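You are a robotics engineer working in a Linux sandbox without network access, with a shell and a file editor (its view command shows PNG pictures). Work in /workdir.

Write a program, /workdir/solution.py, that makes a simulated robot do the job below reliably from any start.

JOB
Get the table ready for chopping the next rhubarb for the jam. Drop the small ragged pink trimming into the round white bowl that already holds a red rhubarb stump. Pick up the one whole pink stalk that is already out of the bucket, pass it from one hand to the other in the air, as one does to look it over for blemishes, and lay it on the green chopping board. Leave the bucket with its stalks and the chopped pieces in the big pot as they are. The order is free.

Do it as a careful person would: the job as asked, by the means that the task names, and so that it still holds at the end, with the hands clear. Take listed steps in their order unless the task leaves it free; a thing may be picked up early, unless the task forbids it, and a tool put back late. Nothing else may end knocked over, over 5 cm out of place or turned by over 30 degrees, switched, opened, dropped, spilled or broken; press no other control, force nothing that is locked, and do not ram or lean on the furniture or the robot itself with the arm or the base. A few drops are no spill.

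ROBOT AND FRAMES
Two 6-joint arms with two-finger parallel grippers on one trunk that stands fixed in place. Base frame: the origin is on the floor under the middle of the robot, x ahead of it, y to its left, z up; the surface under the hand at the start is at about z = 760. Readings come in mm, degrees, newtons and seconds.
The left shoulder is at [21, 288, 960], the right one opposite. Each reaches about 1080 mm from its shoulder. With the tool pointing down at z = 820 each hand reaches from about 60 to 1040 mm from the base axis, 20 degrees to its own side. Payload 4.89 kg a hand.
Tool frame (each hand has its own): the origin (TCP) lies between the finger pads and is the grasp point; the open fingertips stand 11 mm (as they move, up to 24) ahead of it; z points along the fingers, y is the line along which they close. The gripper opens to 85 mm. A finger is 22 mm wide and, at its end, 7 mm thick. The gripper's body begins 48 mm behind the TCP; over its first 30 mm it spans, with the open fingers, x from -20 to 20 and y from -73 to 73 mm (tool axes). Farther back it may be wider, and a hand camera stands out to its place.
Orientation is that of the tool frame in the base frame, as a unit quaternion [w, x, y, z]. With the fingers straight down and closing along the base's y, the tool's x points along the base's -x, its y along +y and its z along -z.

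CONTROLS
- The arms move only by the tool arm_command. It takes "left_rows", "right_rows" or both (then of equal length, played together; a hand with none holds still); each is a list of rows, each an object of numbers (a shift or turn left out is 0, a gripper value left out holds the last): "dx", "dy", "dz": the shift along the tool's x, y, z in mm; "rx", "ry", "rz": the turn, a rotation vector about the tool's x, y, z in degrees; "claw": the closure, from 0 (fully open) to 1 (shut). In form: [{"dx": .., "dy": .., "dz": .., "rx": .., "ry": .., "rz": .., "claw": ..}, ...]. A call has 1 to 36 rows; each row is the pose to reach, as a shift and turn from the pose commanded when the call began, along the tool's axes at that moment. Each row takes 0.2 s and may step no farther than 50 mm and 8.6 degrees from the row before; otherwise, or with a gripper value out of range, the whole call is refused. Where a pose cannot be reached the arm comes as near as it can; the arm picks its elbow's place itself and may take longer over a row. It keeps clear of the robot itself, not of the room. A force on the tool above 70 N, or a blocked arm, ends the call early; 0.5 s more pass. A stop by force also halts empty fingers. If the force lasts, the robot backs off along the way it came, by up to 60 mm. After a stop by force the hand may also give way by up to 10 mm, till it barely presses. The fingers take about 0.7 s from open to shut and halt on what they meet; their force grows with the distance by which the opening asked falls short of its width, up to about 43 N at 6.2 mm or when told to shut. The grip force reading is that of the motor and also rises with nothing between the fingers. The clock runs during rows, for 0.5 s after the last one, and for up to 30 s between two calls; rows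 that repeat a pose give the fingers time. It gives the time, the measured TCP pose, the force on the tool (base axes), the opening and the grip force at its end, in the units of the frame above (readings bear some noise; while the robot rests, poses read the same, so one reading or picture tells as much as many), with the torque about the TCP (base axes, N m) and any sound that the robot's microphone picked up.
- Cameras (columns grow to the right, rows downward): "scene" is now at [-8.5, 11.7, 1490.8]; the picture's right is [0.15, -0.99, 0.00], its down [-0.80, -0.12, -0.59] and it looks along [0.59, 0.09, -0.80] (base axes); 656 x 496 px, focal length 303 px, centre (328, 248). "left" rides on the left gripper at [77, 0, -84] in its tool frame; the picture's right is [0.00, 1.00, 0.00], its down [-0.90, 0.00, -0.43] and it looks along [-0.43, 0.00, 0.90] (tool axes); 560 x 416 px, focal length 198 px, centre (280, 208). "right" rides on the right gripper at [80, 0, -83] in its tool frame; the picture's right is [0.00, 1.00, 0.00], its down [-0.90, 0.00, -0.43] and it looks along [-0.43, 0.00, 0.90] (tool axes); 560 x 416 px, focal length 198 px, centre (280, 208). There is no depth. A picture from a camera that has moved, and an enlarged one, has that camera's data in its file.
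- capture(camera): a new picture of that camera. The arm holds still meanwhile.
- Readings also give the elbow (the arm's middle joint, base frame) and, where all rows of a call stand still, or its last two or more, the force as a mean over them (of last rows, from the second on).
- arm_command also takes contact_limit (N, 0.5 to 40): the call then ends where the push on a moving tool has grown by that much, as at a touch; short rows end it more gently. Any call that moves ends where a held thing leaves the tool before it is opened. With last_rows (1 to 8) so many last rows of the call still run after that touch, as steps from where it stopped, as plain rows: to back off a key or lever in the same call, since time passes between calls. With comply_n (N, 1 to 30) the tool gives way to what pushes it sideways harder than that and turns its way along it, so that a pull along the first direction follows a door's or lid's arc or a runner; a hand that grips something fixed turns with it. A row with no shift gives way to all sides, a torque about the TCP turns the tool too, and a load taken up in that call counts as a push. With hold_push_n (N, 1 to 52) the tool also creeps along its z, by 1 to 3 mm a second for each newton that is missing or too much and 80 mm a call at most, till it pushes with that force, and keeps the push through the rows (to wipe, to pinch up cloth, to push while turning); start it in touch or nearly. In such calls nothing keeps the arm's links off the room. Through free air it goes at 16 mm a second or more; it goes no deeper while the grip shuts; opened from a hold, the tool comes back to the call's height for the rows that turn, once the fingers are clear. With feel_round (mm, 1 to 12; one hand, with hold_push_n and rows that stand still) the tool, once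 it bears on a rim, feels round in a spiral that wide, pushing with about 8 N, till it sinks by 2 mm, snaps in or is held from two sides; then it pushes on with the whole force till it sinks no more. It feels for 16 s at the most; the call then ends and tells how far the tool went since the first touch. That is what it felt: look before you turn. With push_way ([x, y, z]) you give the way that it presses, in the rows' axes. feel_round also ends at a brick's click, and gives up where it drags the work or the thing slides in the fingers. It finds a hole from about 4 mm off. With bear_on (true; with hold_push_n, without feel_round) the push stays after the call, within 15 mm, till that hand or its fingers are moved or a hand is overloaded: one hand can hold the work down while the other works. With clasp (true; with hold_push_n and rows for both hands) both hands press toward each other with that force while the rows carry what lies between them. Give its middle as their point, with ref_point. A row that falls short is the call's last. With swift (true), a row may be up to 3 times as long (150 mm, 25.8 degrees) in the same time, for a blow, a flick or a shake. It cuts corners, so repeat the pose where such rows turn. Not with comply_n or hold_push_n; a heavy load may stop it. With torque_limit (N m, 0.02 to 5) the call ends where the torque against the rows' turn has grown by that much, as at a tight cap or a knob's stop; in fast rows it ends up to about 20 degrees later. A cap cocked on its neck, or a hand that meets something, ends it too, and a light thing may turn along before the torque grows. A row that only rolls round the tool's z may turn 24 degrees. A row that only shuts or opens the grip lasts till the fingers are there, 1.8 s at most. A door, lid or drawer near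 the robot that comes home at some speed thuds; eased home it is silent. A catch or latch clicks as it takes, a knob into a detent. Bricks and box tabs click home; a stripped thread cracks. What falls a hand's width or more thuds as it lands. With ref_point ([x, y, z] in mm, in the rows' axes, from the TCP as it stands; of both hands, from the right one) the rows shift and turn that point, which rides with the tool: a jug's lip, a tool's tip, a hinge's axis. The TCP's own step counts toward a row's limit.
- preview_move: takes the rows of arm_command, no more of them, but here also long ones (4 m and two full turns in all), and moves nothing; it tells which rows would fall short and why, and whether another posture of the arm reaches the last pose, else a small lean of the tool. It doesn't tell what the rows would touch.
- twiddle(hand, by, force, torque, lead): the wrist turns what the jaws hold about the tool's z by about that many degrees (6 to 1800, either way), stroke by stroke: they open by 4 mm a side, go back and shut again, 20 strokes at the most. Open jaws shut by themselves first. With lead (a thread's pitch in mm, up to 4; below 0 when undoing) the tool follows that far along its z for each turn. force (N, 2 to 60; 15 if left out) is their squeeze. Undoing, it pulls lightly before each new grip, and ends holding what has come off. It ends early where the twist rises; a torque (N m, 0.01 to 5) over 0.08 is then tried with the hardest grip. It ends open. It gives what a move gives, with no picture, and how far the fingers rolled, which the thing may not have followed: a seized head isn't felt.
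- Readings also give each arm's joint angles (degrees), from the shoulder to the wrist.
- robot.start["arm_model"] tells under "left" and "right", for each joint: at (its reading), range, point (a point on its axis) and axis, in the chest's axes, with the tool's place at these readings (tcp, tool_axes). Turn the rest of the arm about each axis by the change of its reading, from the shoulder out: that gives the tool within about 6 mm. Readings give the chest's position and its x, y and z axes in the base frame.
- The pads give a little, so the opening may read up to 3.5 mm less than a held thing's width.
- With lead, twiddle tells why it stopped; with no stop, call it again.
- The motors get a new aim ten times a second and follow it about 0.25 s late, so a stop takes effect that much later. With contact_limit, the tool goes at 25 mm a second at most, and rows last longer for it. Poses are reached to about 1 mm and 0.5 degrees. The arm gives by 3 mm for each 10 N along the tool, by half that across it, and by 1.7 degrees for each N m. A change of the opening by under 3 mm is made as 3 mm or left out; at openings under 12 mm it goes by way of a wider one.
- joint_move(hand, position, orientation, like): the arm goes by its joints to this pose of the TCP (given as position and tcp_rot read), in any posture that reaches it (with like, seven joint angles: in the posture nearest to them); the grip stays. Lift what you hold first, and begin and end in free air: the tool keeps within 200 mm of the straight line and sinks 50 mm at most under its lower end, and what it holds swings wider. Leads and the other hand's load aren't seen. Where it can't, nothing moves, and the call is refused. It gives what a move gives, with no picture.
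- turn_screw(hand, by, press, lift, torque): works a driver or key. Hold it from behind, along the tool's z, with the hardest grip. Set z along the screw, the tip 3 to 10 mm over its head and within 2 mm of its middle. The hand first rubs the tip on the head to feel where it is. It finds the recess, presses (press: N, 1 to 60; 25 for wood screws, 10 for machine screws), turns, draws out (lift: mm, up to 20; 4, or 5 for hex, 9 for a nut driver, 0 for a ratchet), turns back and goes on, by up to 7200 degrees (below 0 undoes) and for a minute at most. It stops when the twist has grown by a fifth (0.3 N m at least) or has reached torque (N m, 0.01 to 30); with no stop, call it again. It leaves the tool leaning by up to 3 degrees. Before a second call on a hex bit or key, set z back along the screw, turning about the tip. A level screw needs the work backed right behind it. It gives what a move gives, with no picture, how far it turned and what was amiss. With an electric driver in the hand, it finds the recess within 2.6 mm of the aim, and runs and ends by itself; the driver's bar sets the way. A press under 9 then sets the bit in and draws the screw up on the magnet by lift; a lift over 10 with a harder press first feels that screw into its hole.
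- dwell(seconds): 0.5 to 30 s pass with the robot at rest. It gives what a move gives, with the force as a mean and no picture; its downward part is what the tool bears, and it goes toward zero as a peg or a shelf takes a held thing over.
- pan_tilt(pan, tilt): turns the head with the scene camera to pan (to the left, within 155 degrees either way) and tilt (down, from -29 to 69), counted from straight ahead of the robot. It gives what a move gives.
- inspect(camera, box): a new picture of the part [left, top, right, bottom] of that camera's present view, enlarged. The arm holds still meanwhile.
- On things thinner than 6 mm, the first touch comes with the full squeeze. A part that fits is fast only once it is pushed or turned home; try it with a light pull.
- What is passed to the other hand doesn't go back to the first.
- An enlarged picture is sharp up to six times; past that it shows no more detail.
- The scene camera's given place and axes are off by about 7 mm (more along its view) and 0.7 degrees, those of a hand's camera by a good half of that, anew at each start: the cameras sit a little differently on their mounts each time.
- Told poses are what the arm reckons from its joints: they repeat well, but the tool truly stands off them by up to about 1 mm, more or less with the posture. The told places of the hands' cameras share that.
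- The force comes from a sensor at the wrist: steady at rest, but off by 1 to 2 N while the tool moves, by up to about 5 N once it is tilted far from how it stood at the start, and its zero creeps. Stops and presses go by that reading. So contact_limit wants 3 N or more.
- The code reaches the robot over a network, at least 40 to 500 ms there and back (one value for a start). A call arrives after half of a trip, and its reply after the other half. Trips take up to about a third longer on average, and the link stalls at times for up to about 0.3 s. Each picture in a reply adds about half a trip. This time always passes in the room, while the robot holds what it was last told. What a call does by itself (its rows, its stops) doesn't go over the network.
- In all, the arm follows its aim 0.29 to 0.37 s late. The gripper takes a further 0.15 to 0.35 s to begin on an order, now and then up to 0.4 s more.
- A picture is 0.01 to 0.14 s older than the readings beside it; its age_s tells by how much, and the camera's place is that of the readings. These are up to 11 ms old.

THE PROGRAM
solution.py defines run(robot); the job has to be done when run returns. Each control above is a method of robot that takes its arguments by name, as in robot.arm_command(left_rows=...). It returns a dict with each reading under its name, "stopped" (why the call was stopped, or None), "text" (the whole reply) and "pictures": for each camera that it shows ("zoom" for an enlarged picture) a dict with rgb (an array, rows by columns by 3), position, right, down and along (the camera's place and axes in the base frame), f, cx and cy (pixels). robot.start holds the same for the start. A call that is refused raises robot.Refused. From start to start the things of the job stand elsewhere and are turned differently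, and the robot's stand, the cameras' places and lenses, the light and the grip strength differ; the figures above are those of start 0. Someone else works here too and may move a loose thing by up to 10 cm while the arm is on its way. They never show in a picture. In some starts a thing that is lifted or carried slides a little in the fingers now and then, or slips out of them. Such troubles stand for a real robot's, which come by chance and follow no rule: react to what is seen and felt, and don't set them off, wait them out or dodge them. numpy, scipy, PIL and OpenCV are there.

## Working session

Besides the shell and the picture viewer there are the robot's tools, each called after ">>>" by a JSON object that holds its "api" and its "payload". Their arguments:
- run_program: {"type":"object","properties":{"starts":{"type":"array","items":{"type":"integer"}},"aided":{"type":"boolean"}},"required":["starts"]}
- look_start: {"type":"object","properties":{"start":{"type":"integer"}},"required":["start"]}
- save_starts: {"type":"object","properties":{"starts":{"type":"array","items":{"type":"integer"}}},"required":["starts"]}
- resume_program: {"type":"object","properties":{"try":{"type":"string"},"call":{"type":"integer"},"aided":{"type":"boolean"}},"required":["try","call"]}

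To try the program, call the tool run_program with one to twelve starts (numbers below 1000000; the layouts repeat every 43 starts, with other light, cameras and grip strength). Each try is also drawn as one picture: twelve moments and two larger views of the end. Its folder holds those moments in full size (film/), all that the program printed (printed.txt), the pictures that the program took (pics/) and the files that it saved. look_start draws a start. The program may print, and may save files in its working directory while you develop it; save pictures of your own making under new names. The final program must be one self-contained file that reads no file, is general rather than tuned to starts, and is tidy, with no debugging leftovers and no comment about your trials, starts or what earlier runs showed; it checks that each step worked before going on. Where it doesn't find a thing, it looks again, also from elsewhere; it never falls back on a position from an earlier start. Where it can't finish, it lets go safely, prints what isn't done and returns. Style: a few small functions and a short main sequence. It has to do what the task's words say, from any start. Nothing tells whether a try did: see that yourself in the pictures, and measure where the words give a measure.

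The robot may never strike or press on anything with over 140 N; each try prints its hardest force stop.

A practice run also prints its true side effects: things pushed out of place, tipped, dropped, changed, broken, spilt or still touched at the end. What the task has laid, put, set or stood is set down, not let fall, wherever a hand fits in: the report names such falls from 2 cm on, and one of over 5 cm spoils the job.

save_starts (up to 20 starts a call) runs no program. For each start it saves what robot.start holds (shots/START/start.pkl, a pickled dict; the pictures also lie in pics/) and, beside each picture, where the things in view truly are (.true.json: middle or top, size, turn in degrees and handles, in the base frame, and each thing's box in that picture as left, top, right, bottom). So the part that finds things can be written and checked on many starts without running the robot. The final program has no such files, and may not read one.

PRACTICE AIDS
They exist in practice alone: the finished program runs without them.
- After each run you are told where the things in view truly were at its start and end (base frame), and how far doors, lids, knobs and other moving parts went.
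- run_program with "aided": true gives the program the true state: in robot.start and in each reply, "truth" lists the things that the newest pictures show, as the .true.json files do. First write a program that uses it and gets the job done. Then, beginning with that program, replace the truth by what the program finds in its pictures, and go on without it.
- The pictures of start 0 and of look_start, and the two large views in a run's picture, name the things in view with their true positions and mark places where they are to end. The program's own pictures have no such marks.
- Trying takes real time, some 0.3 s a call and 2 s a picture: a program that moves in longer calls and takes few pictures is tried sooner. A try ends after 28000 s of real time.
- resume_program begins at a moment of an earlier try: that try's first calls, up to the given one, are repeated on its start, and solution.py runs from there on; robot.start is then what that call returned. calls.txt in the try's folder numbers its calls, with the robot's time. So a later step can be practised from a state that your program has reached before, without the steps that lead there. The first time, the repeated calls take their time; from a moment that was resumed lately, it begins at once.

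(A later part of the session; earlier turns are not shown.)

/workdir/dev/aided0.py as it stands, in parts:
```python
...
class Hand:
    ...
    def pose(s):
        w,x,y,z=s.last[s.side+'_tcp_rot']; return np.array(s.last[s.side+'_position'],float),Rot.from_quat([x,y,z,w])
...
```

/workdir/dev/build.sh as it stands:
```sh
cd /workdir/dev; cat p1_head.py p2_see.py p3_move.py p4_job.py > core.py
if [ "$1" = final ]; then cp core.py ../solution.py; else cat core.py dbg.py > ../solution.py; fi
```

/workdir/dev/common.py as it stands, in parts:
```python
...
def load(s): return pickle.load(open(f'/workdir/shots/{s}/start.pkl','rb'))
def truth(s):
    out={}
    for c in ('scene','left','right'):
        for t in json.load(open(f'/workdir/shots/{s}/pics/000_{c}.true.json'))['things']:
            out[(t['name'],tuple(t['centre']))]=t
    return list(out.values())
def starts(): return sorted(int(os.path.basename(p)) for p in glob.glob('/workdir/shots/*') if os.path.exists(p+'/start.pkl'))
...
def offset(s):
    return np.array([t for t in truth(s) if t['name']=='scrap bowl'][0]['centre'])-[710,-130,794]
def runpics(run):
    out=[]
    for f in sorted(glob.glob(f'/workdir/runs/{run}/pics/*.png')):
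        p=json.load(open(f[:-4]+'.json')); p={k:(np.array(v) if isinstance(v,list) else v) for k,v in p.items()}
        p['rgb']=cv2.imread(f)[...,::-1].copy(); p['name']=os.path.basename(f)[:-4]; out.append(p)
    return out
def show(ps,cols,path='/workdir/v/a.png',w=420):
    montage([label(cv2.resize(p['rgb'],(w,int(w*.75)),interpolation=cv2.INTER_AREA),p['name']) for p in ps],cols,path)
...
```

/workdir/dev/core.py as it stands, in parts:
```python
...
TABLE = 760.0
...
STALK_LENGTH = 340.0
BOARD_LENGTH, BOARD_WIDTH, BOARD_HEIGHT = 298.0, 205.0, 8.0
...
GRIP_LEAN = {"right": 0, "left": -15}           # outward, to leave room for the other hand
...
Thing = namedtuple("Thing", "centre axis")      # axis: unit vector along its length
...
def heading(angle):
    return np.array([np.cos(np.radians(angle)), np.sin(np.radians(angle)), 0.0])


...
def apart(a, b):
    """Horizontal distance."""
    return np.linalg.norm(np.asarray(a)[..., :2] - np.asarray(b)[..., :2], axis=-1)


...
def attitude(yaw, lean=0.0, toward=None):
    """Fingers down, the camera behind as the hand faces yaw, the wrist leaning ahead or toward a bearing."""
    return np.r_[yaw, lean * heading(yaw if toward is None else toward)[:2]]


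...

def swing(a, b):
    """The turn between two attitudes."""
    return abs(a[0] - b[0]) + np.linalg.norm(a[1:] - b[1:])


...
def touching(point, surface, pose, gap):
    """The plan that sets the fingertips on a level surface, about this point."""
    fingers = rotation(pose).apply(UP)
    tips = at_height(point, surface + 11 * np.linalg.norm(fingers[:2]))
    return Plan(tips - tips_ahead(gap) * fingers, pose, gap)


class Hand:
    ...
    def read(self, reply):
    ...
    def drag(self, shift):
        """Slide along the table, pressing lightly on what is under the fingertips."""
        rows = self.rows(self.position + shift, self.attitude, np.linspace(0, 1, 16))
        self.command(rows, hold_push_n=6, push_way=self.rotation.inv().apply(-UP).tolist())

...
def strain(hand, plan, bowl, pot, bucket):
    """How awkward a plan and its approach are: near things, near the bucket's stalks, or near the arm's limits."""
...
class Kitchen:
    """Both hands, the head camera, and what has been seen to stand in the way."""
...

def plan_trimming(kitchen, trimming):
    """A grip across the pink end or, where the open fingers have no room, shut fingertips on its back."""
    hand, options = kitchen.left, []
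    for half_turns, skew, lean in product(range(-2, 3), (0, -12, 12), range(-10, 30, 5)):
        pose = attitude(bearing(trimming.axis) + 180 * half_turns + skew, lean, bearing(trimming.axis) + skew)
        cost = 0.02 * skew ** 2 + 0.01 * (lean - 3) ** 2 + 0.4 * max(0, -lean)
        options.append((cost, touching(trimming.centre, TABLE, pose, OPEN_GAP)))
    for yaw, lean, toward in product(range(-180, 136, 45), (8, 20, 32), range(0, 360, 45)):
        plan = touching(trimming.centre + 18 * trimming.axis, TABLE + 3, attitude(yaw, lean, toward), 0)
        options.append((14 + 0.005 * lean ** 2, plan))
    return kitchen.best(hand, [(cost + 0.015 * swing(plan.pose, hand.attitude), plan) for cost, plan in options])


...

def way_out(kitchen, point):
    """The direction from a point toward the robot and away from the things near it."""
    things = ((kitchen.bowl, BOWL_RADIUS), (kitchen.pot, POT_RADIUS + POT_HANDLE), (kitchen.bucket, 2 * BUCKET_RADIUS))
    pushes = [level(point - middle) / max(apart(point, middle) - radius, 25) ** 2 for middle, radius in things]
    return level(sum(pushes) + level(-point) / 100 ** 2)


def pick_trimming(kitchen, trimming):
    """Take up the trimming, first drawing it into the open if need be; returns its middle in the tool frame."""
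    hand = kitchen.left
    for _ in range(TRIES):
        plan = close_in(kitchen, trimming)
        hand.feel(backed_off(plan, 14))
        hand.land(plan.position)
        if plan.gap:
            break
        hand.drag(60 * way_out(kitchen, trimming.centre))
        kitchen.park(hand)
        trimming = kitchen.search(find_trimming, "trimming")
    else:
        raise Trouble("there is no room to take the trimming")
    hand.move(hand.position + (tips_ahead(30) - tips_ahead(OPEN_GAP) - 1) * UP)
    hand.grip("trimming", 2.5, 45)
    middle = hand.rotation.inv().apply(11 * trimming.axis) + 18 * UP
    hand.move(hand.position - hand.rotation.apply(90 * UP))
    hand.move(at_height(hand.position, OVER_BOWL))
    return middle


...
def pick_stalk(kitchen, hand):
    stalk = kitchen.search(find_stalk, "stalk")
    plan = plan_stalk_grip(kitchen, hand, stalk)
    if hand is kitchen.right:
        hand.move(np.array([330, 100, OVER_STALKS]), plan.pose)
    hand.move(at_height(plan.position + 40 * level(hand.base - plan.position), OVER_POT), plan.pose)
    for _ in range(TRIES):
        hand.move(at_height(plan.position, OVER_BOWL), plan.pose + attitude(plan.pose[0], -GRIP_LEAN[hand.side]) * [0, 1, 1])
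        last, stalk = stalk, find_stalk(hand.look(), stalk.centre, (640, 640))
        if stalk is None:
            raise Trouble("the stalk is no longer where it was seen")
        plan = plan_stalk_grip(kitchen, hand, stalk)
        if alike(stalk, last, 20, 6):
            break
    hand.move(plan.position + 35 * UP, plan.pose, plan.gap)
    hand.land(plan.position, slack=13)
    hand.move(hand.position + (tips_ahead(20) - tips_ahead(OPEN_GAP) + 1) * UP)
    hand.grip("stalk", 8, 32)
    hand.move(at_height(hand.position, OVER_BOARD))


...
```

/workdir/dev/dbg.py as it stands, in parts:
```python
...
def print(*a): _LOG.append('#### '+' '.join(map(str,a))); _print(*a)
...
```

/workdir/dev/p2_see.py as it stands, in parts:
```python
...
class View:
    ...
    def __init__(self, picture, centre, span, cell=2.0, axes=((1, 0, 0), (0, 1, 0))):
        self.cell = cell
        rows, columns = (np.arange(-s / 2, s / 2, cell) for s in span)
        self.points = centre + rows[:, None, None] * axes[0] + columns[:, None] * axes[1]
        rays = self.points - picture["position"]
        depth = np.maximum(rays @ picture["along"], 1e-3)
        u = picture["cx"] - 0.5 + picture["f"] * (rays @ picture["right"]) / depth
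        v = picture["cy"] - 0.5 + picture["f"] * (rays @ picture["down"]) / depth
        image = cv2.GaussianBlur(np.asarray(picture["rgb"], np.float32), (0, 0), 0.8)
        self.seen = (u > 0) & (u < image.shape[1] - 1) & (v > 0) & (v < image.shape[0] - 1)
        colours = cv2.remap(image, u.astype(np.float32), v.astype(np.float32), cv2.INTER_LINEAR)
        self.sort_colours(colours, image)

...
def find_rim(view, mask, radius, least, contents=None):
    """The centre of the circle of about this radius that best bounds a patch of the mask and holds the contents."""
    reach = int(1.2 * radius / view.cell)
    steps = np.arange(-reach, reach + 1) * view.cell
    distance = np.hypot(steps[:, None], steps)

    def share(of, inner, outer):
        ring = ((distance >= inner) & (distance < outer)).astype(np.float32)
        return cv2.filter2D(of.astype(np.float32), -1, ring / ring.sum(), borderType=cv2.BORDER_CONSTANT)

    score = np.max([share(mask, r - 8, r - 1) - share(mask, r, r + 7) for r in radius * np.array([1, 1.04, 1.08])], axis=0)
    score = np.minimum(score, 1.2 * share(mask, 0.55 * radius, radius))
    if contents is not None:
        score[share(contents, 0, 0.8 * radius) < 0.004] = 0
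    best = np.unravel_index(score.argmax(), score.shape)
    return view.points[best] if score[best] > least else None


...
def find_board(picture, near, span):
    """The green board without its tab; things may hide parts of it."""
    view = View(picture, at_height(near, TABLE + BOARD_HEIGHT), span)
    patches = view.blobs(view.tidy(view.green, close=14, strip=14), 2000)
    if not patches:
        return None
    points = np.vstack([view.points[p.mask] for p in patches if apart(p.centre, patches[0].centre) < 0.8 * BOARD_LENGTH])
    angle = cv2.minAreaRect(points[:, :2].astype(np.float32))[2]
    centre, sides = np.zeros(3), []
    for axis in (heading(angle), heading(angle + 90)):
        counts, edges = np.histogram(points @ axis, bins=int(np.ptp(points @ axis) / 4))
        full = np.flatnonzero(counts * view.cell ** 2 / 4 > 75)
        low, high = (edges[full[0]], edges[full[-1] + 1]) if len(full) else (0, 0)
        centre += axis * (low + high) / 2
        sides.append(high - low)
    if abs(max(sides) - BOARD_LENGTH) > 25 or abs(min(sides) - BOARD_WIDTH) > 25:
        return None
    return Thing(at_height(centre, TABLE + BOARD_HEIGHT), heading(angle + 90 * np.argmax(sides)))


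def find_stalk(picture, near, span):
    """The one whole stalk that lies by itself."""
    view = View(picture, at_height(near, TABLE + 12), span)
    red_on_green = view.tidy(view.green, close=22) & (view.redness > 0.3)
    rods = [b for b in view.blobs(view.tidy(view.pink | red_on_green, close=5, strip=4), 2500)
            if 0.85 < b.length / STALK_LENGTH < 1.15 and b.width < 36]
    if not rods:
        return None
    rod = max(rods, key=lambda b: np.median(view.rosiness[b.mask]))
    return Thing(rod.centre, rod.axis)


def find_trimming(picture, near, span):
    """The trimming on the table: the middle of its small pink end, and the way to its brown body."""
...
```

```bash
cd /workdir; sed -n 1,110p runs/012_start9/log.txt | cut -c1-200
```

```text
1 t4.0 left [400 480 1201] q[-33 -22 0 99 76 90 -78] gap 85.3 F[0 -1 0] 
3 capture scene <trimming [675 -144 765] y-13 t3> <bowl [810 -180 794] y90 t0> <stalk [443 209 769] y-126 t0> <board [474 -179 764] y91 t0>
      find_bucket -> [536 -524 980]
4 capture right
      find_bucket -> [540 -541 980]
5 t9.9 right [376 -202 1088] q[14 -18 0 113 95 90 14] gap 85.3 F[0 -1 1] feel 
6 t12.2 right [348 -75 1158] q[33 -8 0 96 87 90 33] gap 85.3 F[0 -0 0] 
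7 t14.8 right [348 -75 1320] q[33 -3 0 66 63 90 33] gap 85.3 F[0 -0 0] 
8 t17.6 right [250 -250 1320] q[10 -28 0 83 54 90 -20] gap 85.3 F[0 0 0] 
9 capture scene
      find_bucket -> [537 -521 980]
10 capture scene
      find_pot -> [740 133 920]
11 capture scene
      find_bowl -> [785 -160 828]
12 capture scene
      find_trimming -> [668 -115 768] ax -96 pitch 0.0
      plan_trimming -> [666 -129 789] [-45 0 8] [0]
13 t25.5 left [551 -29 988] q[28 22 0 87 113 83 -17] gap 0.0 F[-0 0 0] 
14 t28.0 left [666 -115 893] q[30 46 0 63 113 83 -15] gap 0.0 F[-0 -0 0] 
15 capture left
      find_trimming -> [685 -125 768] ax -96 pitch 0.0
      find_bowl -> None
      plan_trimming -> [683 -140 789] [-45 0 8] [0]
16 t30.6 left [684 -133 833] q[30 53 0 60 117 83 -14] gap 0.0 F[-0 -0 0] 
17 capture left
      find_trimming -> [684 -124 768] ax -104 pitch 0.0
18 t33.6 left [682 -137 803] q[31 55 0 61 120 83 -14] gap 0.0 F[-0 -0 0] feel 
19 t35.7 left [683 -138 790] q[31 56 0 61 121 83 -14] gap 0.0 F[0 -0 2] feel stopped in row 6 (left hand): the force on the tool changed by as much as was asked; the commanded pose now lies on the row
20 t39.8 left [625 -140 785] q[33 51 0 72 128 83 -12] gap 0.0 F[4 -0 7] 
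21 t41.9 left [622 -126 876] q[32 43 0 71 119 83 -12] gap 0.0 F[-0 -0 -1] 
22 t44.2 left [586 -92 989] q[31 31 0 74 110 83 -13] gap 0.0 F[0 -0 -0] 
23 t50.0 left [400 480 1201] q[-33 -23 0 99 77 90 -78] gap 84.8 F[-0 -0 -0] 
24 capture scene <trimming [660 -146 765] y-8 t3>
      find_trimming -> [670 -125 768] ax -88 pitch 0.0
      plan_trimming -> [671 -140 789] [-45 0 8] [0]
25 t56.2 left [560 -38 988] q[28 24 0 85 112 83 -16] gap 0.0 F[-0 -0 -0] 
26 t58.8 left [671 -125 893] q[30 47 0 61 112 83 -14] gap 0.0 F[-0 0 0] 
27 capture left
      find_trimming -> [670 -127 768] ax -92 pitch 0.0
      find_bowl -> None
      plan_trimming -> [669 -142 789] [-45 0 8] [0]
28 t61.4 left [669 -136 833] q[31 51 0 63 118 83 -14] gap 0.0 F[-0 -1 0] 
29 capture left
      find_trimming -> [668 -125 768] ax -72 pitch 0.0
30 t64.4 left [669 -138 802] q[31 54 0 63 121 83 -14] gap 0.0 F[-0 -0 0] feel 
31 t66.3 left [668 -139 790] q[31 54 0 64 122 83 -14] gap 0.0 F[-0 -0 1] feel stopped in row 5 (left hand): the force on the tool changed by as much as was asked; the commanded pose now lies on the ro
32 t70.4 left [610 -137 785] q[33 49 0 75 129 83 -11] gap 0.0 F[4 -1 7] 
33 t72.6 left [608 -124 875] q[33 42 0 74 120 83 -12] gap 0.0 F[-0 -0 -0] 
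34 t74.9 left [572 -88 990] q[32 29 0 77 111 83 -13] gap 0.0 F[0 -0 -1] 
35 t80.5 left [400 479 1200] q[-33 -22 0 99 77 90 -78] gap 85.3 F[-0 -1 -0] 
36 capture scene <trimming [648 -146 765] y-7 t3>
      find_trimming -> [658 -127 768] ax -92 pitch 0.0
      plan_trimming -> [659 -129 780] [-80 1 -5] [58]
37 t86.5 left [549 -27 990] q[32 26 0 79 102 94 -48] gap 58.3 F[-0 1 0] 
38 t89.2 left [660 -138 884] q[35 54 0 48 98 94 -45] gap 58.3 F[-0 1 0] 
39 capture left
      find_trimming -> [659 -128 768] ax -92 pitch 0.0
      find_bowl -> [806 -181 828]
      plan_trimming -> [659 -131 781] [-80 2 -10] [58]
40 t91.5 left [662 -138 826] q[36 59 0 45 98 97 -44] gap 58.3 F[0 0 0] 
41 capture left
      find_trimming -> [659 -127 768] ax -88 pitch 0.0
42 t94.6 left [659 -133 795] q[35 60 0 49 102 97 -45] gap 58.3 F[-0 0 1] feel 
43 t96.6 left [659 -130 780] q[35 61 0 50 103 97 -45] gap 58.3 F[-1 0 2] feel stopped in row 5 (left hand): the force on the tool changed by as much as was asked; the commanded pose now lies on the ro
44 t98.1 left [660 -131 783] q[35 60 0 50 103 97 -45] gap 58.3 F[-0 1 -0] 
45 t99.9 left [660 -131 785] q[35 60 0 49 103 97 -45] gap 25.7 F[1 1 2] 
46 t102.4 left [663 -146 872] q[36 59 0 40 91 97 -44] gap 25.7 F[0 0 -0] 
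47 t104.3 left [663 -146 920] q[36 58 0 34 85 97 -44] gap 25.7 F[0 0 -0] 
      plan_drop -> [810 -170 830] [-125 -16 13] [48]
48 t108.7 left [810 -170 920] q[29 63 0 34 116 87 -95] gap 25.7 F[-0 -0 0] 
49 capture left <trimming [796 -182 900] y-56 t20>
      find_bowl -> [813 -178 828]
50 t110.8 left [816 -167 905] q[29 64 0 33 117 87 -95] gap 25.7 F[0 -0 0] 
51 t115.5 left [816 -167 829] q[29 67 0 38 125 87 -95] gap 25.7 F[0 0 0] feel 
52 t117.2 left [816 -167 829] q[29 67 0 38 125 87 -96] gap 48.1 F[0 0 1] 
53 t119.4 left [816 -167 920] q[29 63 0 32 115 87 -96] gap 48.1 F[0 0 -0] 
54 capture left <trimming [804 -176 789] y-69 t34>
55 t121.8 left [777 -136 990] q[28 51 0 45 116 86 -96] gap 48.1 F[0 -0 0] 
56 t128.3 left [398 477 1201] q[-32 -23 0 100 77 90 -78] gap 85.3 F[0 -1 0] 
      inbowl 346 571
#### done: the trimming into the bowl
57 capture scene
      find_bucket -> [555 -535 980]
58 capture scene
      find_pot -> [758 118 920]
59 capture scene
      find_bowl -> [803 -172 828]
60 capture scene
      find_board -> [465 -177 768] ax 92 pitch 0.0
61 capture scene
      find_stalk -> [450 204 772] ax 54 pitch 0.0
      plan_stalk_grip -> [424 167 779] [54 0 0] [58]
62 t134.8 right [330 100 1320] q[50 18 0 42 60 90 -5] gap 85.3 F[-1 -0 0] 
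63 t138.5 right [401 134 990] q[46 23 0 85 108 90 -8] gap 85.3 F[-0 -0 1] 
64 t140.5 right [424 168 920] q[47 31 0 83 115 90 -7] gap 85.3 F[-0 0 1] 
65 capture right
      find_stalk -> [442 210 772] ax 54 pitch 0.0
      plan_stalk_grip -> [415 173 779] [54 0 0] [58]
66 t143.1 right [415 174 815] q[48 39 0 88 127 90 -6] gap 58.1 F[-0 -0 1] 
67 t146.2 right [414 173 779] q[48 42 0 89 131 90 -6] gap 58.3 F[0 -0 2] feel stopped in row 11 (right hand): the force on the tool changed by as much as was asked; the commanded pose now lies on the 
68 t147.8 right [414 173 785] q[48 41 0 89 130 90 -6] gap 58.3 F[-0 -0 0] 
69 t149.5 right [415 173 785] q[48 41 0 89 130 90 -6] gap 16.7 F[-1 0 1] 
70 t151.8 right [415 173 870] q[48 34 0 86 120 90 -6] gap 16.7 F[-0 0 -0] 
71 t154.8 right [475 173 869] q[44 38 0 79 117 90 -45] gap 16.7 F[-1 -0 0] 
72 t158.3 left [595 338 994] q[-6 8 0 104 112 90 -95] gap 58.1 F[-0 0 0] 
73 capture left <stalk [474 218 853] y-89 t0>
      find_held_stalk -> [475 219 851] ax 90 pitch 1.3
74 t161.3 left [475 299 950] q[-10 -6 0 125 117 76 -101] gap 58.1 F[0 -0 0] 
75 t163.0 left [475 284 896] q[-8 0 0 130 127 76 -98] gap 58.1 F[-0 -0 0] 
```

```bash
cd /workdir/dev; cat > t.py <<'E'
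from common import *
ps=[p for p in runpics('012_start9') if p['name'].endswith('left')]
print([p['name'] for p in ps])
show(ps[1:10],3)
E
python t.py
```

```text
['000_left', '019_left', '022_left', '036_left', '039_left', '052_left', '055_left', '066_left', '072_left', '096_left']
```

View /workdir/v/a.png

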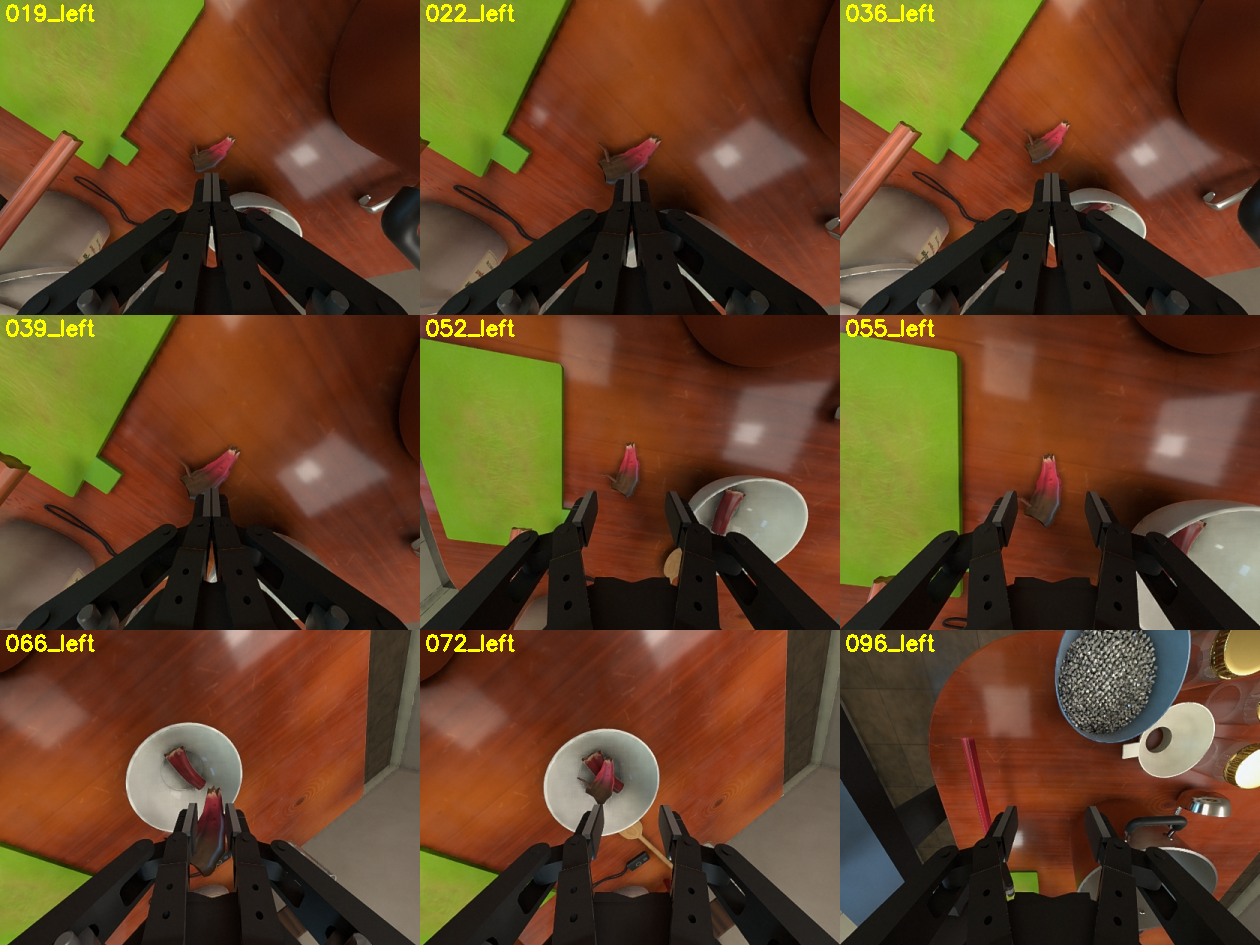

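```bash
cd /workdir/dev; cat > t.py <<'E'
from common import *
for s in starts():
    o=offset(s); T=truth(s)
    g=lambda n:[t for t in T if t['name']==n and t['centre'][2]<800][0]
    t=g('rhubarb trimming'); b=g('chopping board'); k=g('rhubarb stalk')
    c=np.array(t['centre'])-o
    print(s,o[:2],'trim',c[:2],round(t['yaw']),'d bowl %.0f'%np.hypot(c[0]-710,c[1]+130),'board',(np.array(b['centre'])-o)[:2],round(b['yaw']),'stalk',(np.array(k['centre'])-o)[:2],round(k['yaw']))
print([ (t['name'],t['centre'],t.get('size')) for t in truth(0)])
E
python t.py
```

```text
0 [0. 0.] trim [566. -58.] -83 d bowl 161 board [ 374. -129.] 91 stalk [354. 214.] 86
1 [  0. -50.] trim [ 561. -162.] 90 d bowl 152 board [ 374. -128.] 91 stalk [357. 242.] 122
2 [100. -50.] trim [565. -65.] -88 d bowl 159 board [ 374. -129.] 91 stalk [375. 191.] -138
3 [50.  0.] trim [563. -94.] -24 d bowl 151 board [ 374. -129.] 91 stalk [303. 224.] 103
4 [50.  0.] trim [ 584. -136.] 170 d bowl 126 board [345.   6.] 5 stalk [281. 357.] -93
6 [   0. -100.] trim [ 561. -163.] 90 d bowl 153 board [ 374. -129.] 91 stalk [325. 284.] 136
7 [50.  0.] trim [548. -92.] 5 d bowl 166 board [ 374. -129.] 91 stalk [266. 221.] 94
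8 [ 100. -100.] trim [ 561. -163.] 90 d bowl 153 board [ 374. -129.] 91 stalk [325. 335.] 114
9 [100. -50.] trim [575. -94.] -13 d bowl 140 board [ 374. -129.] 91 stalk [343. 259.] -126
10 [  0. -50.] trim [ 561. -162.] 90 d bowl 152 board [ 374. -128.] 91 stalk [319. 232.] 44
11 [  50. -100.] trim [ 561. -162.] 90 d bowl 152 board [ 374. -128.] 91 stalk [335. 239.] 118
12 [50.  0.] trim [ 569. -126.] 97 d bowl 141 board [ 374. -129.] 91 stalk [326. 238.] 65
13 [50.  0.] trim [561. -86.] -19 d bowl 155 board [ 374. -129.] 91 stalk [403. 343.] -85
14 [  0. -50.] trim [550. -84.] -174 d bowl 166 board [ 374. -129.] 91 stalk [335. 304.] 26
15 [  50. -100.] trim [ 561. -162.] 90 d bowl 152 board [ 374. -128.] 91 stalk [404. 249.] -105
16 [100.   0.] trim [ 561. -163.] 90 d bowl 153 board [ 374. -129.] 91 stalk [413. 218.] 60
17 [ 50. -50.] trim [549. -97.] 175 d bowl 164 board [ 374. -129.] 91 stalk [320. 264.] -95
18 [100.   0.] trim [576. -94.] -149 d bowl 139 board [ 374. -129.] 91 stalk [361. 284.] -61
19 [0. 0.] trim [560. -88.] -150 d bowl 156 board [ 374. -129.] 91 stalk [381. 328.] 78
20 [  50. -100.] trim [ 561. -162.] 90 d bowl 152 board [ 374. -128.] 91 stalk [328. 271.] 137
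21 [100. -50.] trim [558. -83.] 34 d bowl 159 board [ 374. -128.] 91 stalk [337. 250.] -133
22 [  50. -100.] trim [ 561. -163.] 90 d bowl 153 board [ 374. -129.] 91 stalk [307. 200.] 128
23 [50.  0.] trim [ 585. -189.] 179 d bowl 138 board [ 374. -129.] 91 stalk [306. 307.] -117
24 [100.   0.] trim [570. -76.] 128 d bowl 150 board [ 374. -129.] 91 stalk [285. 245.] -79
25 [   0. -100.] trim [ 561. -163.] 90 d bowl 153 board [345. -21.] -2 stalk [390. 325.] 99
26 [  0. -50.] trim [ 581. -133.] -169 d bowl 129 board [ 374. -129.] 91 stalk [334. 268.] -148
27 [ 50. -50.] trim [ 585. -102.] -178 d bowl 128 board [ 374. -129.] 91 stalk [325. 276.] 61
28 [   0. -100.] trim [ 561. -162.] 90 d bowl 152 board [ 374. -128.] 91 stalk [342. 316.] 109
29 [0. 0.] trim [569. -75.] 97 d bowl 151 board [ 374. -129.] 91 stalk [345. 229.] 72
30 [50.  0.] trim [559. -88.] -148 d bowl 157 board [ 374. -129.] 91 stalk [362. 213.] 136
31 [ 100. -100.] trim [ 566. -123.] 168 d bowl 144 board [ 374. -129.] 91 stalk [328. 353.] 84
48 [  50. -100.] trim [568. -72.] 64 d bowl 153 board [ 374. -129.] 91 stalk [346. 280.] -158
[('rhubarb trimming', [566.0, -58.0, 765.0], [59.0, 87.0, 11.0]), ('scrap bowl', [710.0, -130.0, 794.0], [150.0, 148.0, 68.0]), ('rhubarb stalk', [354.0, 214.0, 769.0], [341.0, 24.0, 24.0]), ('chopping board', [374.0, -129.0, 764.0], [298.0, 238.0, 8.0]), ('rhubarb stalk', [481.0, -423.0, 1023.0], [593.0, 27.0, 125.0]), ('rhubarb stalk', [496.0, -402.0, 959.0], [395.0, 33.0, 34.0]), ('stock pot', [663.0, 174.0, 840.0], [339.0, 233.0, 160.0]), ('rhubarb stalk', [527.0, -448.0, 959.0], [449.0, 35.0, 56.0]), ('rhubarb stalk', [540.0, -470.0, 988.0], [489.0, 36.0, 73.0]), ('rhubarb stalk', [402.0, -387.0, 962.0], [472.0, 41.0, 87.0]), ('rhubarb piece', [628.0, 171.0, 775.0], [17.0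, 17.0, 20.0]), ('rhubarb piece', [631.0, 136.0, 773.0], [21.0, 20.0, 16.0]), ('rhubarb piece', [633.0, 101.0, 773.0], [13.0, 19.0, 17.0]), ('rhubarb stalk', [539.0, -429.0, 907.0], [289.0, 29.0, 36.0]), ('rhubarb piece', [626.0, 206.0, 772.0], [17.0, 22.0, 14.0]), ('rhubarb stalk', [461.0, -389.0, 902.0], [419.0, 30.0, 236.0])]
```

```bash
cd /workdir/dev; python - <<'E'
s=open('p2_see.py').read()
s=s.replace("        self.seen = (u > 0) & (u < image.shape[1] - 1) & (v > 0) & (v < image.shape[0] - 1)\n","")
s=s.replace("if 0.85 < b.length / STALK_LENGTH","if 0.82 < b.length / STALK_LENGTH")
s=s.replace("""    score = np.max([share(mask, r - 8, r - 1) - share(mask, r, r + 7) for r in radius * np.array([1, 1.04, 1.08])], axis=0)
""","""    radii = radius * np.array([1, 1.04, 1.08])
    score = np.max([share(mask, r - 8, r - 1) - share(mask, r, r + 7) for r in radii], axis=0)
""")
s=s.replace("""    points = np.vstack([view.points[p.mask] for p in patches if apart(p.centre, patches[0].centre) < 0.8 * BOARD_LENGTH])
""","""    parts = [p for p in patches if apart(p.centre, patches[0].centre) < 0.8 * BOARD_LENGTH]
    points = np.vstack([view.points[p.mask] for p in parts])
""")
open('p2_see.py','w').write(s)
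s=open('p3_move.py').read()
s=s.replace('''def swing(a, b):''','''def leant(pose, lean):
    """The attitude with the wrist leaning this much further ahead."""
    return np.r_[pose[0], pose[1:] + lean * heading(pose[0])[:2]]


def swing(a, b):''')
open('p3_move.py','w').write(s)
s=open('p4_job.py').read()
s=s.replace("plan.pose + attitude(plan.pose[0], -GRIP_LEAN[hand.side]) * [0, 1, 1])","leant(plan.pose, -GRIP_LEAN[hand.side]))")
way=s[s.index("def way_out("):s.index("def pick_trimming(")]
s=s.replace(way,"")
s=s.replace("def plan_trimming(",way+"def plan_trimming(")
s=s.replace("""or, where the open fingers have no room, shut fingertips on its back.""","""or, where the open fingers have no room, shut fingertips behind it or on it.""")
s=s.replace("""    for yaw, lean, toward in product(range(-180, 136, 45), (8, 20, 32), range(0, 360, 45)):
        plan = touching(trimming.centre + 18 * trimming.axis, TABLE + 3, attitude(yaw, lean, toward), 0)
        options.append((14 + 0.005 * lean ** 2, plan))
""","""    out = way_out(kitchen, trimming.centre)
    for behind, yaw, lean, toward in product((0, 30), range(-180, 136, 45), (8, 20, 32), range(0, 360, 45)):
        point = trimming.centre + 12 * trimming.axis - behind * out
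        options.append((22 - behind / 3 + 0.005 * lean ** 2, touching(point, TABLE, attitude(yaw, lean, toward), 0)))
""")
s=s.replace("hand.drag(60 * way_out","hand.drag(50 * way_out")
open('p4_job.py','w').write(s)
E
bash build.sh; awk 'length>120' core.py
cat > t.py <<'E'
from common import *
exec(open('core.py').read())
import time
np.set_printoptions(precision=0,suppress=True,linewidth=200)
class R: pass
for s in starts():
    st=load(s); o=offset(s); T=truth(s)
    r=R(); r.start=st; k=Kitchen(r); k.left.attitude=attitude(-45)
    k.bowl=o+[710,-130,828]; k.pot=o+[663,174,920]; k.bucket=o+[440,-500,980]
    t=[t for t in T if t['name']=='rhubarb trimming'][0]
    seen=find_trimming(st['pictures']['scene'],[600,0],(950,1600))
    ax=heading(t['yaw']+90); ax*=np.sign(ax@seen.axis)
    th=Thing(np.array(t['centre'])-10*ax,ax); t0=time.time()
    p=plan_trimming(k,th)
    print(s,(p.position-th.centre),p.pose,p.gap,'strain %.1f'%strain(k.left,p,k.bowl,k.pot,k.bucket),'%.1fs'%(time.time()-t0))
E
python t.py
```

```text
0 [-2. -0. 15.] [ 7. -5. -1.] 58.0 strain 0.0 0.2s
1 [ 2.  0. 15.] [-180.    5.   -0.] 58.0 strain 8.4 0.1s
2 [ 0.  0. 14.] [ 2. -0. -0.] 58.0 strain 0.0 0.1s
3 [-2. -3. 16.] [-126.   -6.   -8.] 58.0 strain 1.6 0.1s
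4 [30. 15. 21.] [-180.   -6.    6.] 0 strain 1.1 0.2s
6 [ 2.  0. 15.] [-180.    5.   -0.] 58.0 strain 8.6 0.2s
7 [ 0. -2. 15.] [-85.   0.  -5.] 58.0 strain 0.2 0.2s
8 [-2.  0. 15.] [-180.   -5.    0.] 58.0 strain 13.3 0.2s
9 [ 25. -12.  21.] [-45.  -6.   6.] 0 strain 0.0 0.2s
10 [ 2.  0. 15.] [-180.    5.   -0.] 58.0 strain 8.4 0.2s
11 [ 2.  0. 15.] [-180.    5.   -0.] 58.0 strain 8.4 0.2s
12 [ 2.  0. 15.] [-173.    5.    1.] 58.0 strain 1.3 0.2s
13 [-2. -5. 17.] [-109.   -5.  -14.] 58.0 strain 5.4 0.2s
14 [ 0.  0. 14.] [-84.  -0.   0.] 58.0 strain 0.0 0.2s
15 [ 2.  0. 15.] [-180.    5.   -0.] 58.0 strain 8.4 0.2s
16 [ 2.  0. 15.] [-180.    5.   -0.] 58.0 strain 9.5 0.2s
17 [ 0.  2. 15.] [-95.   0.   5.] 58.0 strain 0.1 0.2s
18 [-1.  1. 15.] [-59.  -3.   4.] 58.0 strain 0.1 0.2s
19 [ 0.  0. 14.] [-60.  -0.   0.] 58.0 strain 0.0 0.2s
20 [ 2.  0. 15.] [-180.    5.   -0.] 58.0 strain 8.4 0.2s
21 [ 0.  0. 14.] [-56.   0.  -0.] 58.0 strain 0.0 0.2s
22 [ 2.  0. 15.] [-180.    5.   -0.] 58.0 strain 8.7 0.2s
23 [ 1.  3. 16.] [-103.    2.   10.] 58.0 strain 10.0 0.1s
24 [-1. -1. 15.] [-142.   -4.   -3.] 58.0 strain 0.0 0.1s
25 [ 2.  0. 15.] [-180.    5.   -0.] 58.0 strain 8.6 0.2s
26 [25. 14. 21.] [-180.   -6.    6.] 0 strain 0.0 0.2s
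27 [26.  9. 21.] [ 0. -8.  0.] 0 strain 1.4 0.2s
28 [ 2.  0. 15.] [-180.    5.   -0.] 58.0 strain 8.3 0.2s
29 [ 2.  0. 15.] [7. 5. 1.] 58.0 strain 0.0 0.1s
30 [ 0.  0. 14.] [-58.  -0.   0.] 58.0 strain 0.0 0.2s
31 [ 0.  0. 14.] [-114.    0.    0.] 58.0 strain 5.8 0.2s
48 [ 0.  0. 14.] [-26.   0.  -0.] 58.0 strain 0.0 0.2s
```

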